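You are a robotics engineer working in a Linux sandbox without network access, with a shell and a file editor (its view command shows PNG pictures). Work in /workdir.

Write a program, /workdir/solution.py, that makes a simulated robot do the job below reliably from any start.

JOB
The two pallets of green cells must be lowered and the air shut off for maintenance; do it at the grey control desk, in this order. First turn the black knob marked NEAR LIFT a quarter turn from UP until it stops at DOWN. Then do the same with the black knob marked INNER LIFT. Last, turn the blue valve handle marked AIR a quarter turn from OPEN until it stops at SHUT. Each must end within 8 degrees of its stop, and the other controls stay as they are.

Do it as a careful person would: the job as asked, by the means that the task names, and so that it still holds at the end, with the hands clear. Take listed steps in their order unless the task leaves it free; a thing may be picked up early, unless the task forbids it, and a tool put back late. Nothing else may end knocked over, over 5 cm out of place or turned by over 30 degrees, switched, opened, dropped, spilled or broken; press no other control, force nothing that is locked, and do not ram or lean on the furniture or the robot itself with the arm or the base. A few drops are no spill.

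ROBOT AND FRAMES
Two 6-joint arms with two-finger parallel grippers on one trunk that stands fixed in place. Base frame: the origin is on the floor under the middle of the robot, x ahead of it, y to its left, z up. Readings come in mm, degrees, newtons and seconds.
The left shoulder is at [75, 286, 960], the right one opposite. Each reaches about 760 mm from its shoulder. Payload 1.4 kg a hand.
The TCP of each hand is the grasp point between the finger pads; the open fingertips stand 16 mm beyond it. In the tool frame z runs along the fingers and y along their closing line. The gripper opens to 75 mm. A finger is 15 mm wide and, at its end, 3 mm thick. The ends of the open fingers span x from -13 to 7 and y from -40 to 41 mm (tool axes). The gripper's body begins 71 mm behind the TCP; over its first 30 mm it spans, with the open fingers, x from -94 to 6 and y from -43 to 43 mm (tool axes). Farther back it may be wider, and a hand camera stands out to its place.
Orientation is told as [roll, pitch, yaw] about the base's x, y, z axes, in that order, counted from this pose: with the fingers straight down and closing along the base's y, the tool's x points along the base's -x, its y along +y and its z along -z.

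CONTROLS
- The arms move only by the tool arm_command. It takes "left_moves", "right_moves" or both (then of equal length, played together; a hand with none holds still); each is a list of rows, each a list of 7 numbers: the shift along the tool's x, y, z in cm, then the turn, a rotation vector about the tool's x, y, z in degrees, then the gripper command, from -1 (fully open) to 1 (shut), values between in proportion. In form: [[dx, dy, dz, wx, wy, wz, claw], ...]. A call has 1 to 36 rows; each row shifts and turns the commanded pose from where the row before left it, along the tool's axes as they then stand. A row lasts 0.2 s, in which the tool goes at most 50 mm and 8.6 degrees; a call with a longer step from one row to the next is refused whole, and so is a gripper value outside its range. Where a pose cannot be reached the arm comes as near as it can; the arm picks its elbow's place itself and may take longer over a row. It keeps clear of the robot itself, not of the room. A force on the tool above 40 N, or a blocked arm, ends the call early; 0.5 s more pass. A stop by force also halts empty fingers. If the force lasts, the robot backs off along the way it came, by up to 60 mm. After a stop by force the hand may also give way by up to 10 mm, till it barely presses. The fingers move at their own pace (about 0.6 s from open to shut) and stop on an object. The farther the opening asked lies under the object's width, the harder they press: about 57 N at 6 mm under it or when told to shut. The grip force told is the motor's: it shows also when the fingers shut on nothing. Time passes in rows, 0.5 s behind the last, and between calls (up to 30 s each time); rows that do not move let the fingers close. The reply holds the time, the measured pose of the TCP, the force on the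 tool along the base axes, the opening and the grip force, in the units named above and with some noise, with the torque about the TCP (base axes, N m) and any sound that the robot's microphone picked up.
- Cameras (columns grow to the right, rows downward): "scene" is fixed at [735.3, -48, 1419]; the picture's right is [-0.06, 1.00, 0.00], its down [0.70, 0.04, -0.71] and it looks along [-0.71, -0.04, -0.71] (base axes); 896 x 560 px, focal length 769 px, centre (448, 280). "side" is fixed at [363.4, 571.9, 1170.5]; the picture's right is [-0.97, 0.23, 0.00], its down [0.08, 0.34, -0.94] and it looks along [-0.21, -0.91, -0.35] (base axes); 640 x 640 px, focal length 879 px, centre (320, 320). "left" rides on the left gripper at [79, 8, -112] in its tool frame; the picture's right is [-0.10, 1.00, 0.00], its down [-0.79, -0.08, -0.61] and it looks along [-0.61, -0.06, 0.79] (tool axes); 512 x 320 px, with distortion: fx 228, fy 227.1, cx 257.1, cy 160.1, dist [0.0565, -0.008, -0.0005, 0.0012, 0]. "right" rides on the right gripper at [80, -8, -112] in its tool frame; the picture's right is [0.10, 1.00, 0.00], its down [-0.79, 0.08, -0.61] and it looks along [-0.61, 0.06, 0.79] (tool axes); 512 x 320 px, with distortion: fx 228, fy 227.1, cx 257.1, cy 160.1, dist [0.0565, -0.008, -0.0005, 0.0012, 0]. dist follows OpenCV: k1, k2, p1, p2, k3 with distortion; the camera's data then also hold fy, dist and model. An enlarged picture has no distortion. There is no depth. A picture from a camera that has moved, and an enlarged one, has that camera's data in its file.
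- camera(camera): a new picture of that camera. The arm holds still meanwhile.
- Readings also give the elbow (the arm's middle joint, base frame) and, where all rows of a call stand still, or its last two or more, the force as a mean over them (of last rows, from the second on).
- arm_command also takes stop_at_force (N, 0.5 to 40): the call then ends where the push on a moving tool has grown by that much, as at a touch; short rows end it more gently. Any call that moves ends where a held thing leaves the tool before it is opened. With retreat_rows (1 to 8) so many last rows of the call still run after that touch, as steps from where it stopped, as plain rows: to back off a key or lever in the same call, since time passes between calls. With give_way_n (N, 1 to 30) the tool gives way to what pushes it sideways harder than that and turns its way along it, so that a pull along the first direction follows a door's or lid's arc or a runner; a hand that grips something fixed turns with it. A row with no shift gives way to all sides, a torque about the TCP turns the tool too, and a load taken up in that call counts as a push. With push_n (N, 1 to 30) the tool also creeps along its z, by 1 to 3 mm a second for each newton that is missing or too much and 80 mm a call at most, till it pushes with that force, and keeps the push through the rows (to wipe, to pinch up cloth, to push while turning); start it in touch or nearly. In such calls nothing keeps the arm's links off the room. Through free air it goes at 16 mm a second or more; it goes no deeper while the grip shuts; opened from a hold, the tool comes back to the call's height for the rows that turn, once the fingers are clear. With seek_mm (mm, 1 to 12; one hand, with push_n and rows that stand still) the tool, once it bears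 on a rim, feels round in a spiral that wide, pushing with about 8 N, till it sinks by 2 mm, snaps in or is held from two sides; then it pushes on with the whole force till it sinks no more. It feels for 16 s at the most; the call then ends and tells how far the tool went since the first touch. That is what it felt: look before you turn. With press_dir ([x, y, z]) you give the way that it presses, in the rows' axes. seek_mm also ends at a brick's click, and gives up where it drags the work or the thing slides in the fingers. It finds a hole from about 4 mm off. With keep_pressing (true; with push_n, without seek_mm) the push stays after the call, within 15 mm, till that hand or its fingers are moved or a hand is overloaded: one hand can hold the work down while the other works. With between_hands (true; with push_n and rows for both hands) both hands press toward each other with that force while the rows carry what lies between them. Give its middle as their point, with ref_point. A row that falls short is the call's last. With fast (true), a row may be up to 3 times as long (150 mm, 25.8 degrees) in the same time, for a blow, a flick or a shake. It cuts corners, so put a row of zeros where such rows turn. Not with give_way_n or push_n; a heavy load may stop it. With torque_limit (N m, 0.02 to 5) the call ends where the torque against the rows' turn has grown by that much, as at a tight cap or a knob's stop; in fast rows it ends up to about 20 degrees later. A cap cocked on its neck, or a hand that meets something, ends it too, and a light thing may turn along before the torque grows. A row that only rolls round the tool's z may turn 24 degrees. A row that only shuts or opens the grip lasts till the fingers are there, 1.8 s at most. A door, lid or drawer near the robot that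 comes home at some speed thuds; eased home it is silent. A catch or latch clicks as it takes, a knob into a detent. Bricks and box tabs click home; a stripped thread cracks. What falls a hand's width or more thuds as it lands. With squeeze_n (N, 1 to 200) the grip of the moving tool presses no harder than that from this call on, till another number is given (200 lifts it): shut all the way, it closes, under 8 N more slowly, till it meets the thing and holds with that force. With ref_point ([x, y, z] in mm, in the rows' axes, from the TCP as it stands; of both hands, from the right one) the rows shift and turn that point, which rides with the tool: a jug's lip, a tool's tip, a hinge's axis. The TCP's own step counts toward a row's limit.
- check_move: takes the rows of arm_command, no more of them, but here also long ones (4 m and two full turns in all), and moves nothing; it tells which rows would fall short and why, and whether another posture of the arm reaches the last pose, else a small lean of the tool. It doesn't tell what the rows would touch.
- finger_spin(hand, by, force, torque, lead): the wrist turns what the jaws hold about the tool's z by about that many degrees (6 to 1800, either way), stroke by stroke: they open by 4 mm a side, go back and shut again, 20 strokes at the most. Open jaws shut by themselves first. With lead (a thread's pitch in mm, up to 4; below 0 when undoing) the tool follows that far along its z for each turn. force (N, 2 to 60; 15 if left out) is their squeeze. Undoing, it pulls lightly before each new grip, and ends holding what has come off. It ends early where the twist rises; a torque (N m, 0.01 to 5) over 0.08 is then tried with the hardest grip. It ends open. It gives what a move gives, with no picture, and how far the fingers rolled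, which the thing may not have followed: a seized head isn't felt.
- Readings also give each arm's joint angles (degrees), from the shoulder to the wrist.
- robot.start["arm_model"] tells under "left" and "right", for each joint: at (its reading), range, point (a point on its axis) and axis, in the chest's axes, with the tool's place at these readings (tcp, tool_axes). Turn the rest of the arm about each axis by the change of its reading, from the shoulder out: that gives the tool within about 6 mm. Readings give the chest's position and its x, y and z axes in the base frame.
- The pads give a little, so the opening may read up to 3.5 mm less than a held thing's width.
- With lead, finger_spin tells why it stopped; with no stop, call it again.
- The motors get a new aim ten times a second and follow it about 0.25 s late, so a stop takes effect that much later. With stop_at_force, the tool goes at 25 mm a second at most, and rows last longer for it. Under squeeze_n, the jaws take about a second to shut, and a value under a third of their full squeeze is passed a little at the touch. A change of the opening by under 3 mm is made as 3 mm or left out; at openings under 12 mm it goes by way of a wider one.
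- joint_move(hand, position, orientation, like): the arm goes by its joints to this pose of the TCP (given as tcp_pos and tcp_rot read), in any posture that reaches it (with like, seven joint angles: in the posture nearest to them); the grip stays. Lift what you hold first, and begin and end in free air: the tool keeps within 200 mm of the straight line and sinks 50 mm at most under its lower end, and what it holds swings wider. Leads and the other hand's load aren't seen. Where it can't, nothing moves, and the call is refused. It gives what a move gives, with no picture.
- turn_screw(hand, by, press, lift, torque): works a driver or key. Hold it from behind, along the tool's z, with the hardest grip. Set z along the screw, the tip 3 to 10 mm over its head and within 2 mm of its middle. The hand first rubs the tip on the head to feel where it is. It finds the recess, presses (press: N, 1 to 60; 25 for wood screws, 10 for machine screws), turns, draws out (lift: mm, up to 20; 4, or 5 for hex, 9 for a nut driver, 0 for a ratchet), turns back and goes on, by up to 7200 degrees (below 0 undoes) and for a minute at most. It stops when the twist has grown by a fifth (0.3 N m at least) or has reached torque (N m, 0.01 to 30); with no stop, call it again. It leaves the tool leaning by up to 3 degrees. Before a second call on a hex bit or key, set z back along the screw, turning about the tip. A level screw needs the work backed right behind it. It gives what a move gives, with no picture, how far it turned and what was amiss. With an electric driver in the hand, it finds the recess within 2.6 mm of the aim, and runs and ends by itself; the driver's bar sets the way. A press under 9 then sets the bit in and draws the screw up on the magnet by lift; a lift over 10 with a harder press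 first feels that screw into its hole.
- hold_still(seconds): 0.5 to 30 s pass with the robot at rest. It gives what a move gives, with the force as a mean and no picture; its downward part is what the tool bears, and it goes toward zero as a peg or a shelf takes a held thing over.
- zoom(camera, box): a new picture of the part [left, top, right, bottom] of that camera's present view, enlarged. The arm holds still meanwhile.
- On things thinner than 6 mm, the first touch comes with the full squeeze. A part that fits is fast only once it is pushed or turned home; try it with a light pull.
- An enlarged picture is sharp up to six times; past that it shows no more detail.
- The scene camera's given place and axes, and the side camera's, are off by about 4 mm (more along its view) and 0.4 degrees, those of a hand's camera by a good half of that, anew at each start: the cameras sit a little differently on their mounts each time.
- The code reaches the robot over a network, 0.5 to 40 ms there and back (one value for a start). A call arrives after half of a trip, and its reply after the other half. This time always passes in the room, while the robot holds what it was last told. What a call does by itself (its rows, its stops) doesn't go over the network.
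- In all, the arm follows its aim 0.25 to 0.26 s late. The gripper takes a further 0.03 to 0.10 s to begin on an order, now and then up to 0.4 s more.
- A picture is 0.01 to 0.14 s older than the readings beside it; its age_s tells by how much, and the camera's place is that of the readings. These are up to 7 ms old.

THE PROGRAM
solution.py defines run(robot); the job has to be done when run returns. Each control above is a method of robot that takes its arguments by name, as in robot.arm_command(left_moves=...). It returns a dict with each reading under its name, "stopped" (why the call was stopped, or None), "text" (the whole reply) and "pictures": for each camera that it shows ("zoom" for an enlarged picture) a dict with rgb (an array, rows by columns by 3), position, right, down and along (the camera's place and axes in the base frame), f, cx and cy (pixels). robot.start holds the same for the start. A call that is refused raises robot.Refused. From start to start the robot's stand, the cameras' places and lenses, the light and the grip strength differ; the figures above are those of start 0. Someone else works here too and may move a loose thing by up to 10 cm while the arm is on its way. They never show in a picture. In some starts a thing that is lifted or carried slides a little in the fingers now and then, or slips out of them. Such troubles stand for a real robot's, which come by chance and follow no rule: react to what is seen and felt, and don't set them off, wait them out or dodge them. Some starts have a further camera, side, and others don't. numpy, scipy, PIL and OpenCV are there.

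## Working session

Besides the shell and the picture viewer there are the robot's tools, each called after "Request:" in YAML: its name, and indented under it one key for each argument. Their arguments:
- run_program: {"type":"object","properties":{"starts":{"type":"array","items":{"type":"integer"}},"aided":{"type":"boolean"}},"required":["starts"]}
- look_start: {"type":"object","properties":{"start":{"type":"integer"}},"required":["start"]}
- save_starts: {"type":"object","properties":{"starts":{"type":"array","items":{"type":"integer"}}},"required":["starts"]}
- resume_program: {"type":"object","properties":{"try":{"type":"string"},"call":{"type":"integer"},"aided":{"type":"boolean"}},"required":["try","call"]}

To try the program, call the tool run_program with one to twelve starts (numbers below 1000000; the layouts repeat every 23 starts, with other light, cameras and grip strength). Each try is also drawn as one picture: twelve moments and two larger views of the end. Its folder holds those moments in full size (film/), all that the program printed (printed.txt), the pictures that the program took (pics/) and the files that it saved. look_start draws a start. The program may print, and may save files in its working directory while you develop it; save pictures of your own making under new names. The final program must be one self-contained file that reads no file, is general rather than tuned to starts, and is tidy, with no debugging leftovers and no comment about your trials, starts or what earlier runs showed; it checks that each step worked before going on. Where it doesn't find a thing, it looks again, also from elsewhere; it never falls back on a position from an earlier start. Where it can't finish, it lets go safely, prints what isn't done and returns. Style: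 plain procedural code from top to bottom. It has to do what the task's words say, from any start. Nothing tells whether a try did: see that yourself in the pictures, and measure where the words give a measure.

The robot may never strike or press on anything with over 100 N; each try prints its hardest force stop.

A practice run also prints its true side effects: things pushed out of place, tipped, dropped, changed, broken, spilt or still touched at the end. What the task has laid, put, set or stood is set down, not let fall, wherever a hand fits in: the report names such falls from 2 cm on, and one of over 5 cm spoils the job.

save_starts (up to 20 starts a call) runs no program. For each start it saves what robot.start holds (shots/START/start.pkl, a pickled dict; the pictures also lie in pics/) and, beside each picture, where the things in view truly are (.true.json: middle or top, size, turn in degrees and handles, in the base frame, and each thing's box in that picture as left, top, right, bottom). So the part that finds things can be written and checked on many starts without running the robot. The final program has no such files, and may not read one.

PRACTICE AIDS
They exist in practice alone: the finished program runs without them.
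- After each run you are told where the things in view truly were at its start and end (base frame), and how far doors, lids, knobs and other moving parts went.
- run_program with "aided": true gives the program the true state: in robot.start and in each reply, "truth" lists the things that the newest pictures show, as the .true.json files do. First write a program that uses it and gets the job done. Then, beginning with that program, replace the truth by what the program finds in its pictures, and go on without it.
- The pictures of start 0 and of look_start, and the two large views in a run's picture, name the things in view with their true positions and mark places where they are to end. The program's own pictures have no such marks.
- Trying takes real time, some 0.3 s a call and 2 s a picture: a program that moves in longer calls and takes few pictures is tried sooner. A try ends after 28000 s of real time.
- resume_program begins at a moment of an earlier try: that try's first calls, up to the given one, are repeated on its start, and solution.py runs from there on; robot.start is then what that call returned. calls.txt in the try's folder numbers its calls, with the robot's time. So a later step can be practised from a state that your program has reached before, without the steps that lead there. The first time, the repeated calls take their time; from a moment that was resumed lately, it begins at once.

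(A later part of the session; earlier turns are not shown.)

```bash
cd /workdir && ls -la && wc -l main.py trace.py && cat main.py
```

```text
total 288
drwxr-xr-x   6 agent agent   4096 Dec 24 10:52 .
drwxr-xr-x  22 root  root    4096 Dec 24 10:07 ..
-rw-r--r--   1 agent agent   2027 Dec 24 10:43 exp.py
-rw-r--r--   1 agent agent   1362 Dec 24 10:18 kin.py
-rw-r--r--   1 agent agent  31612 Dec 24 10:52 main.py
-rw-r--r--   1 agent agent   9678 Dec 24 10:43 mot.py
drwxr-xr-x   2 agent agent   4096 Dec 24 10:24 pics
-rw-r--r--   1 agent agent    745 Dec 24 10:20 reach.py
-rw-r--r--   1 agent agent    488 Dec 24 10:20 rect.py
-rw-r--r--   1 agent agent 133389 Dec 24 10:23 res1.pkl
drwxr-xr-x   7 agent agent   4096 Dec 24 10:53 runs
drwxr-xr-x 102 agent agent   4096 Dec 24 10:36 shots
-rw-r--r--   1 agent agent  33305 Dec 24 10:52 solution.py
drwxr-xr-x   3 agent agent   4096 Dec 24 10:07 start0
-rw-r--r--   1 agent agent    753 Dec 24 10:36 summ.py
-rw-r--r--   1 agent agent    665 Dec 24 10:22 t1.py
-rw-r--r--   1 agent agent   1505 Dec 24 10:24 t2.py
-rw-r--r--   1 agent agent   1647 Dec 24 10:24 t3.py
-rw-r--r--   1 agent agent   1633 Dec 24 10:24 t4.py
-rw-r--r--   1 agent agent   1693 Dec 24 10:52 trace.py
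-rw-r--r--   1 agent agent   9213 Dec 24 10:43 vis.py
  671 main.py
   34 trace.py
  705 total
"""Lowers both lifts and shuts off the air at the grey control desk.

The desk is found by fitting a drawing of its face to the pictures. The same fit, in a hand's
camera, tells where that hand truly is, so every grip is aimed by sight. The plates' names are
read, each handle is turned until its stop is felt, and its white line is then measured.
A pose is a pair (axes, place); lengths are in mm and angles in degrees.
"""
import itertools

import cv2
import numpy as np
from scipy.ndimage import map_coordinates
from scipy.optimize import least_squares
from scipy.spatial.transform import Rotation

# The desk's face, measured from the foot of the valve: x away from the operator, y to the left, z up.
PLATES = [  # near x, far x, right y, left y, colour
    (-55, 30, -42.5, 42.5, "pale"),
    (-55, 30, -157.5, -72.5, "pale"),
    (-55, 30, -272.5, -187.5, "pale"),
    (-55, 30, -407.5, -322.5, "pale"),
    (64.5, 124.5, -320, -260, "pale"),
    (40, 125, -42.5, 42.5, "yellow"),
    (54.5, 134.5, -430, -350, "yellow"),
    (70, 120, -240, -70, "dark"),
]
CONTROLS = [("blue", (0, 0, 12)), ("black", (0, -115, 12)), ("black", (0, -230, 12)), ("black", (0, -365, 12)),
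            ("red", (95, 0, 12)), ("blue", (95, -290, 8)), ("red", (95, -390, 42))]
FRONT_ROW = [place[1] for _, place in CONTROLS if place[0] == 0]
NAMES = ["AIR", "INNER LIFT", "NEAR LIFT", "BELT"]
BAR_TOP = 26.0

# Name, the way its white line points at first and at the stop (from the desk's x), and the stop's mark.
JOB = [("NEAR LIFT", 180, 90, "DOWN"), ("INNER LIFT", 180, 90, "DOWN"), ("AIR", 90, 180, "SHUT")]
AT_STOP = 4.0

DOWNWARD = np.diag([-1.0, 1.0, -1.0])          # the tool's axes with the fingers straight down
WRIST = np.array([-44.0, 0.0, -200.0])         # middle of the wrist in the tool frame
FINGERTIP = np.array([6.5, 1.3, 15.5])         # the corner that the camera sees, y from the pad's face
RAISED = np.array([0.0, -20, 0, 85, 75, 90, 0])
FULL_OPENING, WORK_OPENING = 75.0, 40.0
GRIP_HEIGHT, HOVER_HEIGHT = 12.0, 55.0         # of the fingertips over the desk's face


class Setback(Exception):
    """A step did not work."""


# ---------------------------------------------------------------- geometry

def turn_about(axes, degrees):
    return Rotation.from_euler(axes, degrees, degrees=True).as_matrix()


def turn_by(vector):
    return Rotation.from_rotvec(vector, degrees=True).as_matrix()


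def turn_between(a, b):
    return Rotation.from_matrix(a.T @ b).as_rotvec(degrees=True)


def compose(a, b):
    return a[0] @ b[0], a[0] @ b[1] + a[1]


def inverse(pose):
    return pose[0].T, -pose[0].T @ pose[1]


def carry(pose, points):
    return np.asarray(points, float) @ pose[0].T + pose[1]


def camera_pose(pic):
    axes = np.column_stack([pic["right"], pic["down"], pic["along"]])
    return Rotation.from_matrix(axes).as_matrix(), np.array(pic["position"], float)


def project(pic, points):
    """Where points of the base frame show in a picture; whole numbers are pixel centres."""
    local = carry(inverse(camera_pose(pic)), points)
    depth = np.maximum(local[..., 2], 1e-3)
    x, y = local[..., 0] / depth, local[..., 1] / depth
    if "dist" in pic:
        k1, k2, p1, p2, _ = pic["dist"]
        r2 = np.minimum(x * x + y * y, 3.0)
        gain = 1 + k1 * r2 + k2 * r2 * r2
        x, y = (x * gain + 2 * p1 * x * y + p2 * (r2 + 2 * x * x),
                y * gain + 2 * p2 * x * y + p1 * (r2 + 2 * y * y))
    return np.stack([pic["f"] * x + pic["cx"], pic.get("fy", pic["f"]) * y + pic["cy"]], -1) - 0.5


def sight_line(pic, pixel):
    lens = np.array([[pic["f"], 0, pic["cx"]], [0, pic.get("fy", pic["f"]), pic["cy"]], [0, 0, 1]], float)
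    distortion = np.array(pic.get("dist", np.zeros(5)), float)
    x, y = cv2.undistortPoints(np.array([[pixel]], float) + 0.5, lens, distortion)[0, 0]
    return camera_pose(pic)[0] @ [x, y, 1]


def sample(image, pixels):
    return map_coordinates(image, [pixels[..., 1], pixels[..., 0]], order=1, cval=np.nan)


# ---------------------------------------------------------------- finding the desk in a picture

def plate_outlines():
    """Points on the plates' outlines, the way inward at each, and its plate's colour."""
    points, inward, colours = [], [], []
    for near, far, right, left, colour in PLATES:
        for x in np.arange(near + 5, far - 4, 4.0):
            points += [(x, right, 0), (x, left, 0)]
            inward += [(0, 1, 0), (0, -1, 0)]
        for y in np.arange(right + 5, left - 4, 4.0):
            points += [(near, y, 0), (far, y, 0)]
            inward += [(1, 0, 0), (-1, 0, 0)]
        colours += [colour] * (len(points) - len(colours))
    return np.array(points, float), np.array(inward, float), np.array(colours)


OUTLINE, INWARD, OUTLINE_COLOUR = plate_outlines()


def find_blobs(pic):
    """Colour and middle of each compact blue, red or black patch."""
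    rgb = cv2.GaussianBlur(pic["rgb"].astype(np.float32), (0, 0), 1.0)
    red, green, blue = np.moveaxis(rgb / (rgb.mean((0, 1)) + 1) * rgb.mean(), 2, 0)
    grey = rgb.mean(2).astype(np.uint8)
    masks = {"blue": (blue > 1.6 * red + 10) & (blue > 1.25 * green),
             "red": (red > 1.7 * green + 10) & (red > 1.7 * blue + 10),
             "black": grey < 0.4 * cv2.medianBlur(grey, 61)}
    blobs = []
    for colour, mask in masks.items():
        mask = cv2.morphologyEx(mask.astype(np.uint8), cv2.MORPH_CLOSE, np.ones((3, 3), np.uint8))
        mask = cv2.morphologyEx(mask, cv2.MORPH_OPEN, np.ones((5, 5), np.uint8))
        _, _, stats, middles = cv2.connectedComponentsWithStats(mask)
        compact = [(area, middle) for (_, _, w, h, area), middle in zip(stats[1:], middles[1:])
                   if 50 < area < 6000 and area > 0.45 * w * h and max(w, h) < 2.2 * min(w, h)]
        compact.sort(key=lambda blob: -blob[0])
        blobs += [(colour, middle) for _, middle in compact[:12]]
    return blobs


def guess_desks(pic):
    """Level poses of the desk that put two controls on two blobs; those that explain the most blobs."""
    blobs = find_blobs(pic)
    lines = [sight_line(pic, middle) for _, middle in blobs]
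    middles = np.array([middle for _, middle in blobs])
    places = np.array([place for _, place in CONTROLS], float)
    alike = np.array([[kind == colour for colour, _ in blobs] for kind, _ in CONTROLS], bool)
    matches = [(places[control], lines[blob] / -lines[blob][2])
               for control, blob in zip(*np.nonzero(alike)) if lines[blob][2] < -0.1]
    guesses = []
    for (a, line_a), (b, line_b) in itertools.combinations(matches, 2):
        span, seen_span = complex(*(b - a)[:2]), complex(*(line_b - line_a)[:2])
        if not span or not seen_span:
            continue
        drop, yaw = abs(span / seen_span), np.angle(seen_span / span, deg=True)
        if abs(yaw) > 60 or not 80 < drop < 1500:
            continue
        axes = turn_about("z", yaw)
        desk = axes, pic["position"] + drop * (line_a + line_b) / 2 - axes @ (a + b) / 2
        gaps = np.linalg.norm(project(pic, carry(desk, places))[:, None] - middles, axis=2)
        guesses.append((np.exp(-(np.where(alike, gaps, 1e3).min(1) / 15) ** 2).sum(), desk))
    guesses.sort(key=lambda guess: -guess[0])
    return [desk for _, desk in guesses[:8]]


def match_edges(pic, layers, desk, reach):
    """For each outline point: its pixel, the way inward there, and how far that way the edge shows (or nan)."""
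    pixels = project(pic, carry(desk, OUTLINE))
    along = project(pic, carry(desk, OUTLINE + np.cross(INWARD, [0, 0, 1]))) - pixels
    along /= np.linalg.norm(along, axis=1, keepdims=True) + 1e-9
    across = project(pic, carry(desk, OUTLINE + INWARD)) - pixels
    across -= along * (across * along).sum(1, keepdims=True)
    across /= np.linalg.norm(across, axis=1, keepdims=True) + 1e-9

    offsets = np.arange(-reach - 3, reach + 3.1, 0.5)
    probes = (pixels[:, None, None] + offsets[:, None, None] * across[:, None, None]
              + np.array([-1.5, 0, 1.5])[:, None] * along[:, None, None])
    bright, yellow = (sample(layer, probes).mean(2) for layer in layers)
    colour = OUTLINE_COLOUR[:, None]
    signal = np.where(colour == "yellow", yellow, np.where(colour == "dark", -bright, bright))
    slope = signal[:, 8:-4] - signal[:, 4:-8]
    step = signal[:, 12:] - signal[:, :-12]

    # An edge counts if it has its plate's contrast and the bare desk lies outside it, not a finger or a knob.
    least, most = np.where(colour == "pale", 0.06, 0.4), np.where(colour == "pale", 0.5, 9.0)
    desk_level = np.nanpercentile(np.r_[bright[:, 2 * reach], 0], 75)
    edge = (step > least) & (step < most) & (slope > 0.3 * least) & (bright[:, :-12] > desk_level - 0.55)
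    edge[:, 1:-1] &= (slope[:, 1:-1] >= slope[:, :-2]) & (slope[:, 1:-1] > slope[:, 2:])
    edge[:, [0, -1]] = False
    best = np.where(edge, slope, -1).argmax(1).clip(1, slope.shape[1] - 2)
    before, peak, after = (slope[np.arange(len(best)), best + k] for k in (-1, 0, 1))
    shift = offsets[best + 6] + 0.25 * (before - after) / np.minimum(before - 2 * peak + after, -1e-9)
    return pixels, across, np.where(edge.any(1), shift, np.nan)


def fit_desk(pic, layers, desk):
    """Draws a guessed pose of the desk onto the picture's edges; gives it and how many outline points agree."""
    for reach in (12, 8, 5, 3, 2, 2):
        pixels, across, shift = match_edges(pic, layers, desk, reach)
        found = np.isfinite(shift)
        if found.sum() < 30:
            return desk, 0
        points, pixels, across, shift = carry(desk, OUTLINE[found]), pixels[found], across[found], shift[found]
        middle = points.mean(0)
        nudges = [*np.eye(3), *(np.cross(axis, points - middle) * np.radians(1) for axis in np.eye(3))]
        effect = np.stack([((project(pic, points + nudge / 10) - pixels) * across).sum(1) * 10 for nudge in nudges], 1)
        left_over = shift
        for width in np.geomspace(reach, max(reach / 6, 0.4), 8):
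            weighted = effect.T / (1 + (left_over / width) ** 2) ** 2
            change = np.linalg.solve(weighted @ effect + 0.05 * np.eye(6), weighted @ shift)
            left_over = shift - effect @ change
        turn = turn_by(change[3:])
        desk = compose((turn, middle + change[:3] - turn @ middle), desk)
    return desk, int((np.abs(left_over) < 0.8).sum())


def find_desks(pic, enough, guesses=()):
    """Poses of the desk that enough outline points bear out, the best first."""
    rgb = np.log(cv2.GaussianBlur(pic["rgb"].astype(np.float32), (0, 0), 0.7) + 8)
    layers = rgb.mean(2), rgb[..., :2].mean(2) - rgb[..., 2]
    fits = [fit_desk(pic, layers, guess) for guess in [*guesses, *guess_desks(pic)]]
    fits.sort(key=lambda fit: -fit[1])
    return [desk for desk, agree in fits if agree >= enough and desk[0][2, 2] > np.cos(np.radians(15))]


# ---------------------------------------------------------------- reading enlarged pictures

def word_shape(ink):
    """A line of print, cropped, brought to a common size and scaled for correlation."""
    left, top, width, height = cv2.boundingRect((ink > 0.5).astype(np.uint8))
    shape = cv2.resize(ink[top:top + height, left:left + width], (150, 20), interpolation=cv2.INTER_AREA)
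    shape = cv2.GaussianBlur(shape, (0, 0), 2.0, sigmaY=1.5)
    return (shape - shape.mean()) / (np.linalg.norm(shape - shape.mean()) + 1e-9)


def name_scores(pic, seen, foot_y):
    x, y = np.meshgrid(np.arange(-37.5, -54, -0.2), foot_y + np.arange(40.5, -40.5, -0.2), indexing="ij")
    strip = sample(pic["rgb"].mean(2), project(pic, carry(seen, np.stack([x, y, 0 * x], -1))))
    if np.isnan(strip).any():
        return np.zeros(len(NAMES))
    black, paper = np.percentile(strip, [3, 80])
    if black > 0.75 * paper:
        return np.zeros(len(NAMES))
    printed = word_shape(np.clip((paper - strip) / (paper - black), 0, 1))
    drawn = [cv2.putText(np.zeros((90, 500), np.uint8), name, (10, 70), cv2.FONT_HERSHEY_SIMPLEX, 2, 1, 6)
             for name in NAMES]
    return np.array([(word_shape(word.astype(float)) * printed).sum() for word in drawn])


def read_name(pic, seen, foot_y):
    """The name on a plate of the front row, or None where it cannot be told."""
    scores = name_scores(pic, seen, foot_y)
    second, best = np.sort(scores)[-2:]
    return NAMES[scores.argmax()] if best > 0.4 and best > second + 0.12 else None


def read_pointer(pic, seen, foot_y):
    """The way that the white line on a handle points, or None where it does not show."""
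    light = np.log(cv2.GaussianBlur(pic["rgb"][..., 0].astype(np.float32), (0, 0), 1.0) + 20)
    angles = np.arange(-45, 315, 0.5)
    ahead = np.stack([np.cos(np.radians(angles)), np.sin(np.radians(angles)), 0 * angles], 1)[:, None, None]
    points = (ahead * np.arange(4, 15.6, 0.5)[:, None] + [0, foot_y, BAR_TOP]
              + np.cross([0, 0, 1], ahead) * np.arange(-4, 4.01, 0.2)[:, None, None])
    strips = sample(light, project(pic, carry(seen, points)))
    line = (strips[:, 7:-13] + strips[:, 10:-10] + strips[:, 13:-7]) / 3
    ridge = np.nan_to_num(line - np.maximum(strips[:, :-20], strips[:, 20:]))
    score = (np.percentile(ridge, 25, axis=2) + ridge.mean(2)) / 2
    if score.max() < 0.25:
        return None
    weights = np.maximum(score - 0.85 * score.max(), 0).sum(1)
    weights[np.abs(angles - angles[score.max(1).argmax()]) > 12] = 0
    return float(np.average(angles, weights=weights))


def find_fingertip(pic, expected):
    """The top of the dark finger that rises from below before a light ground, or None."""
    grey = cv2.GaussianBlur(pic["rgb"].mean(2).astype(np.float32), (0, 0), 1.2)
    column, row = np.round(project(pic, expected)).astype(int)
    if not (80 <= column < grey.shape[1] and 40 <= row < grey.shape[0] - 100):
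        return None
    ground = np.median(grey[:row, column - 80:column + 80])
< truncated lines 311-370 >
...nsert(angles, 2, 0))
        return np.r_[place - pose[1], 3 * turn_between(axes, pose[0])]

    fit = least_squares(miss, [30, 35, 85, 55, 90, 0], bounds=(low[moving], high[moving]), xtol=1e-4)
    joints = np.insert(fit.x, 2, 0)
    spare = min(np.minimum(joints - low, high - joints)[moving].min(), joints[3] - 25)
    return joints, spare if np.linalg.norm(fit.fun) < 2 else -np.inf


def play(robot, arm, poses, step_mm=30.0, step_degrees=7.0, **options):
    """Moves the hand by the steps between these poses as read; tells why it was stopped, if it was."""
    hand, claw, rows = arm["hand"], 1 - 2 * arm["opening"] / FULL_OPENING, []
    for (axes, start), (end_axes, end) in zip(poses, poses[1:]):
        turn = turn_between(axes, end_axes)
        count = int(max(np.linalg.norm(end - start) / step_mm, np.linalg.norm(turn) / step_degrees)) + 1
        for k in range(count):
            shift_cm = (end - start) @ axes @ turn_by(turn * k / count) / count / 10
            rows.append([*shift_cm.tolist(), *(turn / count).tolist(), claw])
    for first in range(0, len(rows), 36):
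        reply = robot.arm_command(**{hand + "_moves": rows[first:first + 36]}, **options)
        arm.update(pose=read_pose(reply, hand), joints=np.array(reply[hand + "_joint angles"], float),
                   width=reply[hand + "_gripper_width"])
        if reply["stopped"]:
            return reply["stopped"]
    return None


def move(robot, arm, poses, *steps, **options):
    stopped = play(robot, arm, poses, *steps, **options)
    if stopped:
        raise Setback(f"the {arm['hand']} arm was stopped ({stopped})")


def set_opening(robot, arm, opening, **options):
    arm["opening"] = opening
    play(robot, arm, [arm["pose"]] * 7, **options)


def swing(robot, arm, *postures):
    """Moves through free air by the joints."""
    postures = [arm["joints"], *postures]
    path = postures[:1]
    for start, end in zip(postures, postures[1:]):
        path += list(np.linspace(start, end, int(np.abs(end - start).max() / 3.5) + 2)[1:])
    move(robot, arm, [pose_of_joints(robot, arm["hand"], joints) for joints in path], 45, 8)
    if np.abs(arm["joints"] - postures[-1]).max() > 15:
        raise Setback(f"the {arm['hand']} arm did not get where it was sent")


def park(robot, arm):
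    """Raises the hand higher than the post beside the desk, and only then brings it before its shoulder."""
    if np.abs(arm["joints"] - RAISED).max() > 6:
        swing(robot, arm, np.r_[arm["joints"][0], RAISED[1:6], arm["joints"][6]], RAISED)
    arm["at_desk"] = False


def make_way(robot, arm):
    """Parks an arm, unless it already stands swung out to its own side."""
    if arm["joints"][0] > -20:
        park(robot, arm)


def fly_to(robot, arm, desk, pose):
    """Brings the hand to a pose in the free air over the desk."""
    joints, spare = joints_for_pose(robot, arm["hand"], as_read(arm, desk, pose))
    if spare == -np.inf:
        raise Setback(f"a place over the desk is out of the {arm['hand']} arm's reach")
    if not arm["at_desk"]:
        park(robot, arm)
    arm["at_desk"] = True
    swing(robot, arm, joints)


def let_go(robot, arm):
    """Opens the fingers and lifts them straight off the handle."""
    set_opening(robot, arm, WORK_OPENING)
    if arm["width"] < WORK_OPENING - 8:
        set_opening(robot, arm, WORK_OPENING)
    axes, place = arm["pose"]
    play(robot, arm, [(axes, place), (axes, place + [0, 0, HOVER_HEIGHT - GRIP_HEIGHT + 5])], 12)


# ---------------------------------------------------------------- looking with a hand's camera

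def hand_picture(robot, arm, box=None):
    if box is None:
        pic = robot.camera(camera=arm["hand"])["pictures"][arm["hand"]]
    else:
        pic = robot.zoom(camera=arm["hand"], box=box)["pictures"]["zoom"]
    arm["pose"] = compose(camera_pose(pic), inverse(arm["mount"]))
    return {**pic, "position": pic["position"] + arm["pose"][0] @ arm["mount_error"]}


def close_up(robot, arm, pic, points):
    """An enlarged picture of the part of pic that holds these points."""
    pixels, size = project(pic, points), np.array(pic["rgb"].shape[1::-1])
    half = size * np.clip(((np.ptp(pixels, axis=0) + 30) / size).max(), 3 / 16, 1) / 2
    middle = np.clip((pixels.min(0) + pixels.max(0)) / 2, half, size - half)
    return hand_picture(robot, arm, [int(edge) for edge in (*(middle - half), *(middle + half))])


def sight_desk(robot, arm, desk):
    """Finds the desk with the hand's camera and so renews the arm's bias. Gives the picture and the desk as seen."""
    for _ in range(2):
        pic = hand_picture(robot, arm)
        read_axes, read_place = arm["pose"]
        expected = compose(arm["pose"], inverse(over_desk(arm, desk)))
        for seen in find_desks(pic, 100, [expected]):
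            axes, place = compose(desk, compose(inverse(seen), arm["pose"]))
            wrist_shift = place - read_place + (axes - read_axes) @ WRIST
            if np.linalg.norm(wrist_shift) < 60 and np.linalg.norm(turn_between(read_axes, axes)) < 20:
                arm["bias"] = axes @ read_axes.T, wrist_shift
                return pic, seen
    raise Setback(f"the {arm['hand']} camera does not show the desk clearly")


def measure_mount(robot, arm):
    """Corrects the camera's given place on the hand so that the open fingertips show where they are."""
    pic, views = hand_picture(robot, arm), []
    for side in (-1, 1):
        corner = (FINGERTIP + [0, arm["width"] / 2, 0]) * [1, side, 1]
        zoom = close_up(robot, arm, pic, carry(arm["pose"], [corner]))
        tip = carry(arm["pose"], corner)
        views.append((zoom, tip, find_fingertip(zoom, tip)))
    if any(pixel is None for _, _, pixel in views):
        return False
    fit = least_squares(lambda shift: np.concatenate([project(zoom, tip - shift) - pixel for zoom, tip, pixel in views]),
                        np.zeros(3))
    if np.abs(fit.fun).max() > 4 or np.linalg.norm(fit.x) > 18:
        return False
    arm["mount_error"] = arm["mount_error"] + fit.x @ arm["pose"][0]
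    return True


def calibrate_camera(robot, arm, desk, foot_y, lean):
    """Holds the open fingers before bare parts of the desk's face until their tips have been measured."""
    back = HOVER_HEIGHT * np.tan(np.radians(30 + lean)) - 10
    arm["opening"] = FULL_OPENING
    fly_to(robot, arm, desk, grip_pose(foot_y, 180, lean, HOVER_HEIGHT + 20, back))
    for further in (0, 20, -15):
        sight_desk(robot, arm, desk)
        pose = grip_pose(foot_y, 180, lean, HOVER_HEIGHT, back + further)
        move(robot, arm, [arm["pose"], as_read(arm, desk, pose)])
        if measure_mount(robot, arm):
            arm["calibrated"] = True
            return
    raise Setback(f"the {arm['hand']} camera does not show the fingertips clearly")


def look_at_name(robot, arm, view, foot_y):
    corners = [(x, foot_y + y, 0) for x in (-55, -36) for y in (-42, 42)]
    return read_name(close_up(robot, arm, view[0], carry(view[1], corners)), view[1], foot_y)


def look_at_pointer(robot, arm, view, foot_y):
    corners = [(x, foot_y + y, BAR_TOP) for x in (-20, 20) for y in (-20, 20)]
    return read_pointer(close_up(robot, arm, view[0], carry(view[1], corners)), view[1], foot_y)


def survey(robot, arm, desk, look, feet, enough):
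    """Looks at these places of the front row from one place after another, until what is found is enough."""
    found = {}
    for foot_y, pointer, height, back in ((-110, 180, 100, 80), (-110, 155, 100, 90), (-40, 170, 120, 70)):
        try:
            fly_to(robot, arm, desk, grip_pose(foot_y, pointer, 10, height, back))
            view = sight_desk(robot, arm, desk)
        except Setback as setback:
            print(f"Looking from elsewhere: {setback}.")
            continue
        for foot in feet:
            if found.get(foot) is None and not enough(found):
                found[foot] = look(robot, arm, view, foot)
        if enough(found):
            break
    return found


# ---------------------------------------------------------------- the job

def levelled(seen, about):
    """The level pose of the desk nearest to a seen one, turned about a point."""
    axes = turn_about("z", np.degrees(np.arctan2(seen[0][1, 0], seen[0][0, 0])))
    return axes, about + axes @ seen[0].T @ (seen[1] - about)


def locate_desk(robot, arm):
    """The desk's pose in the base frame: from a fixed camera, or else from a hand's camera in several places."""
    for camera in ("scene", "side"):
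        if camera in robot.start["pictures"]:
            for seen in find_desks(robot.camera(camera=camera)["pictures"][camera], 220):
                return levelled(seen, carry(seen, OUTLINE.mean(0)))
    park(robot, arm)
    for heading in (40, 15, 60, -10):
        swing(robot, arm, np.array([heading, 10, 0, 85, 80, 90, heading], float))
        for seen in find_desks(hand_picture(robot, arm), 220):
            return levelled(seen, carry(arm["pose"], WRIST))
    raise Setback("the control desk was not found")


def read_plates(robot, arm, desk):
    """Where along the front row each control of the job is, by the names on the plates."""
    wanted = [name for name, *_ in JOB]
    names = survey(robot, arm, desk, look_at_name, FRONT_ROW, lambda found: set(wanted) <= set(found.values()))
    for name in wanted:
        if list(names.values()).count(name) != 1:
            raise Setback(f"the plate marked {name} could not be told from the others")
    return {name: foot_y for foot_y, name in names.items()}


def choose_grip(robot, arms, desk, foot_y):
    """The arm and the lean that make the quarter turn with room in every joint; the left arm if it can."""
    options = []
    for hand, leans in (("left", (10, 15, 20, 25)), ("right", (0, -5, -10, -15))):
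        for lean in leans:
            poses = [grip_pose(foot_y, pointer, lean, height)
                     for pointer in (185, 135, 85) for height in (GRIP_HEIGHT, HOVER_HEIGHT)]
            spare = min(joints_for_pose(robot, hand, as_read(arms[hand], desk, pose))[1] for pose in poses)
            if spare >= 12:
                return arms[hand], lean
            options.append((spare, hand, lean))
    spare, hand, lean = max(options)
    if spare < 0:
        raise Setback("neither arm can make the turn")
    return arms[hand], lean


def steer_to(robot, arm, desk, pose, close, fair):
    """Leads the hand to a pose by sight until it is close; it has to end at least fairly near."""
    for _ in range(4):
        move(robot, arm, [arm["pose"], as_read(arm, desk, pose)], 8, stop_at_force=20)
        sight_desk(robot, arm, desk)
        axes, place = over_desk(arm, desk)
        miss = max(np.abs(place - pose[1]).max(), np.linalg.norm(turn_between(axes, pose[0])))
        if miss <= close:
            return
    if miss > fair:
        raise Setback("the hand does not settle on the handle")


def turn_handle(robot, arm, desk, foot_y, lean, pointer, stop):
    """From hovering over the handle: grips its bar and turns it about its own axis until the stop is felt."""
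    steer_to(robot, arm, desk, grip_pose(foot_y, pointer, lean, BAR_TOP + 12), 5, 8)
    steer_to(robot, arm, desk, grip_pose(foot_y, pointer, lean, GRIP_HEIGHT + 8), 4, 7)
    steer_to(robot, arm, desk, grip_pose(foot_y, pointer, lean, GRIP_HEIGHT), 2.5, 5)
    set_opening(robot, arm, 0, squeeze_n=35)
    if arm["width"] > 14:
        set_opening(robot, arm, 0)
    if not 4 < arm["width"] <= 14:
        raise Setback(f"the fingers do not hold the bar (opening {arm['width']:.0f} mm)")

    def arc(start, end):
        angles = np.linspace(start, end, int(abs(end - start) / 4) + 2)
        return [as_read(arm, desk, grip_pose(foot_y, angle, lean, GRIP_HEIGHT)) for angle in angles]

    way = np.sign(stop - pointer)
    nearly = stop - way * min(6, abs(stop - pointer))
    move(robot, arm, arc(pointer, nearly), torque_limit=0.8)
    play(robot, arm, arc(nearly, stop + way * 7), step_degrees=0.7, torque_limit=0.25)


def set_control(robot, arms, desk, name, foot_y, pointer, stop):
    """Turns one control until its line is seen at the stop, trying anew after a setback."""
    arm, lean = choose_grip(robot, arms, desk, foot_y)
    for other in arms.values():
        if other is not arm:
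            make_way(robot, other)
    strokes = setbacks = 0
    while setbacks < 4:
        try:
            if not arm["calibrated"]:
                calibrate_camera(robot, arm, desk, foot_y, lean)
            arm["opening"] = WORK_OPENING
            fly_to(robot, arm, desk, grip_pose(foot_y, pointer, lean, HOVER_HEIGHT + 5 * setbacks, 12 * setbacks))
            seen = look_at_pointer(robot, arm, sight_desk(robot, arm, desk), foot_y)
            if seen is None or not 80 < seen < 190:
                raise Setback("its white line does not show")
            pointer = seen
            if abs(pointer - stop) <= AT_STOP:
                return
            if strokes == 3:
                break
            try:
                turn_handle(robot, arm, desk, foot_y, lean, pointer, stop)
            finally:
                let_go(robot, arm)
            pointer, strokes = stop, strokes + 1
        except Setback as setback:
            print(f"{name}: {setback}.")
            setbacks += 1
    raise Setback(f"{name} could not be brought to its stop")


def check_controls(robot, arm, desk, feet):
    """A last look at the job's controls; gives the names of those that are not seen at their stops."""
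    places = [feet[name] for name, *_ in JOB]
    pointers = survey(robot, arm, desk, look_at_pointer, places,
                      lambda found: all(found.get(place) is not None for place in places))
    wrong = []
    for (name, _, stop, mark), place in zip(JOB, places):
        off = np.inf if pointers.get(place) is None else abs(pointers[place] - stop)
        if off < 8:
            print(f"{name} is at {mark}, {off:.1f} degrees from its stop.")
        else:
            wrong.append(name)
    return wrong


def run(robot):
    arms = {hand: new_arm(robot, hand) for hand in ("left", "right")}
    undone = [name for name, *_ in JOB]
    try:
        for arm in arms.values():
            make_way(robot, arm)
        desk = locate_desk(robot, arms["left"])
        feet = read_plates(robot, arms["left"], desk)
        for name, start, stop, _ in JOB:
            set_control(robot, arms, desk, name, feet[name], start, stop)
            undone.remove(name)
        make_way(robot, arms["right"])
        undone = check_controls(robot, arms["left"], desk, feet)
    except (Setback, robot.Refused) as trouble:
        print(f"Stopping: {trouble}.")
    for arm in arms.values():
        try:
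            make_way(robot, arm)
        except (Setback, robot.Refused) as trouble:
            print(f"Could not park: {trouble}.")
    print("Not done: " + ", ".join(undone) + "." if undone else "Both lifts are down and the air is shut off.")
```

```bash
cd /workdir && cat trace.py && ls runs runs/009_start4 runs/009_start4/* | head -120
```

```text
# ---- dev trace
np.set_printoptions(precision=1,suppress=True,linewidth=220)
_T=[]
def _p(*a): _T.append(' '.join(str(x) for x in a))
class _R:
    def __init__(s,r): s.r=r; s.start=r.start; s.Refused=r.Refused; s.fmax=0
    def camera(s,**k): return s.r.camera(**k)
    def zoom(s,**k): return s.r.zoom(**k)
    def arm_command(s,**k):
        r=s.r.arm_command(**k);h='left' if 'left_moves' in k else 'right'
        _p('cmd',h,r['clock'],len(k[h+'_moves']),{a:b for a,b in k.items() if 'moves' not in a} or '','F',r[h+'_contact_force'],r[h+'_wrist_torque'],'w',r[h+'_gripper_width'],'q',r[h+'_joint angles'],r['stopped'] or '',[l for l in r['text'].split('\n') if ':' not in l or 'heard' in l or 'short' in l] or '')
        return r
def _wrap(name,f):
    g=globals()[name]
    def w(*a,**k):
        r=g(*a,**k);f(r,*a,**k);return r
    globals()[name]=w
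_last={}
def _fd(r,pic,layers,desk): _last['n']=max(_last.get('n',0),r[1])
_wrap('fit_desk',_fd)
def _sd(r,robot,arm,desk):
    t=over_desk(arm,desk);_p('  sight',_last.pop('n'),t[1],Rotation.from_matrix(t[0]@DOWNWARD).as_euler('xyz',degrees=True),'bias',turn_between(np.eye(3),arm['bias'][0]),arm['bias'][1])
_wrap('sight_desk',_sd)
_wrap('locate_desk',lambda r,*a:_p('desk',_last.pop('n'),r[1],turn_between(np.eye(3),r[0])))
_wrap('measure_mount',lambda r,robot,arm:_p('mount',r,arm['hand'],arm['mount_error']@arm['mount'][0]))
_wrap('name_scores',lambda r,pic,seen,y:_p('names',y,r*100))
_wrap('read_pointer',lambda r,pic,seen,y:_p('pointer',y,r))
_wrap('choose_grip',lambda r,*a:_p('grip',a[-1],r[0]['hand'],r[1]))
_run=run
def run(robot):
    try: _run(_R(robot))
    finally: open('trace.txt','w').write('\n'.join(_T)+'\n')
runs/009_start4/calls.txt
runs/009_start4/film.png
runs/009_start4/printed.txt
runs/009_start4/solution.py
runs/009_start4/trace.txt

runs:
003_start0
007_start0
008_start0
009_start213
009_start4

runs/009_start4:
calls.txt
film
film.png
pics
printed.txt
solution.py
trace.txt

runs/009_start4/film:
00_0s.png
01_9s.png
02_21s.png
03_32s.png
04_44s.png
05_54s.png
06_69s.png
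07_82s.png
08_97s.png
09_111s.png
10_126s.png
11_134s.png

runs/009_start4/pics:
000_left.json
000_left.png
000_right.json
000_right.png
000_scene.json
000_scene.png
000_side.json
000_side.png
004_scene.json
004_scene.png
006_left.json
006_left.png
007_zoom.json
007_zoom.png
008_zoom.json
008_zoom.png
009_zoom.json
009_zoom.png
012_left.json
012_left.png
014_left.json
014_left.png
015_zoom.json
015_zoom.png
016_zoom.json
016_zoom.png
018_left.json
018_left.png
019_zoom.json
019_zoom.png
021_left.json
021_left.png
024_left.json
024_left.png
026_left.json
026_left.png
034_left.json
034_left.png
035_zoom.json
035_zoom.png
037_left.json
037_left.png
039_left.json
039_left.png
042_left.json
042_left.png
044_left.json
044_left.png
052_left.json
052_left.png
053_zoom.json
053_zoom.png
055_left.json
055_left.png
057_left.json
057_left.png
060_left.json
060_left.png
062_left.json
062_left.png
071_left.json
071_left.png
072_zoom.json
072_zoom.png
075_left.json
075_left.png
076_zoom.json
076_zoom.png
078_left.json
078_left.png
080_left.json
080_left.png
083_left.json
083_left.png
085_left.json
085_left.png
094_left.json
094_left.png
095_zoom.json
095_zoom.png
097_left.json
097_left.png
098_zoom.json
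```

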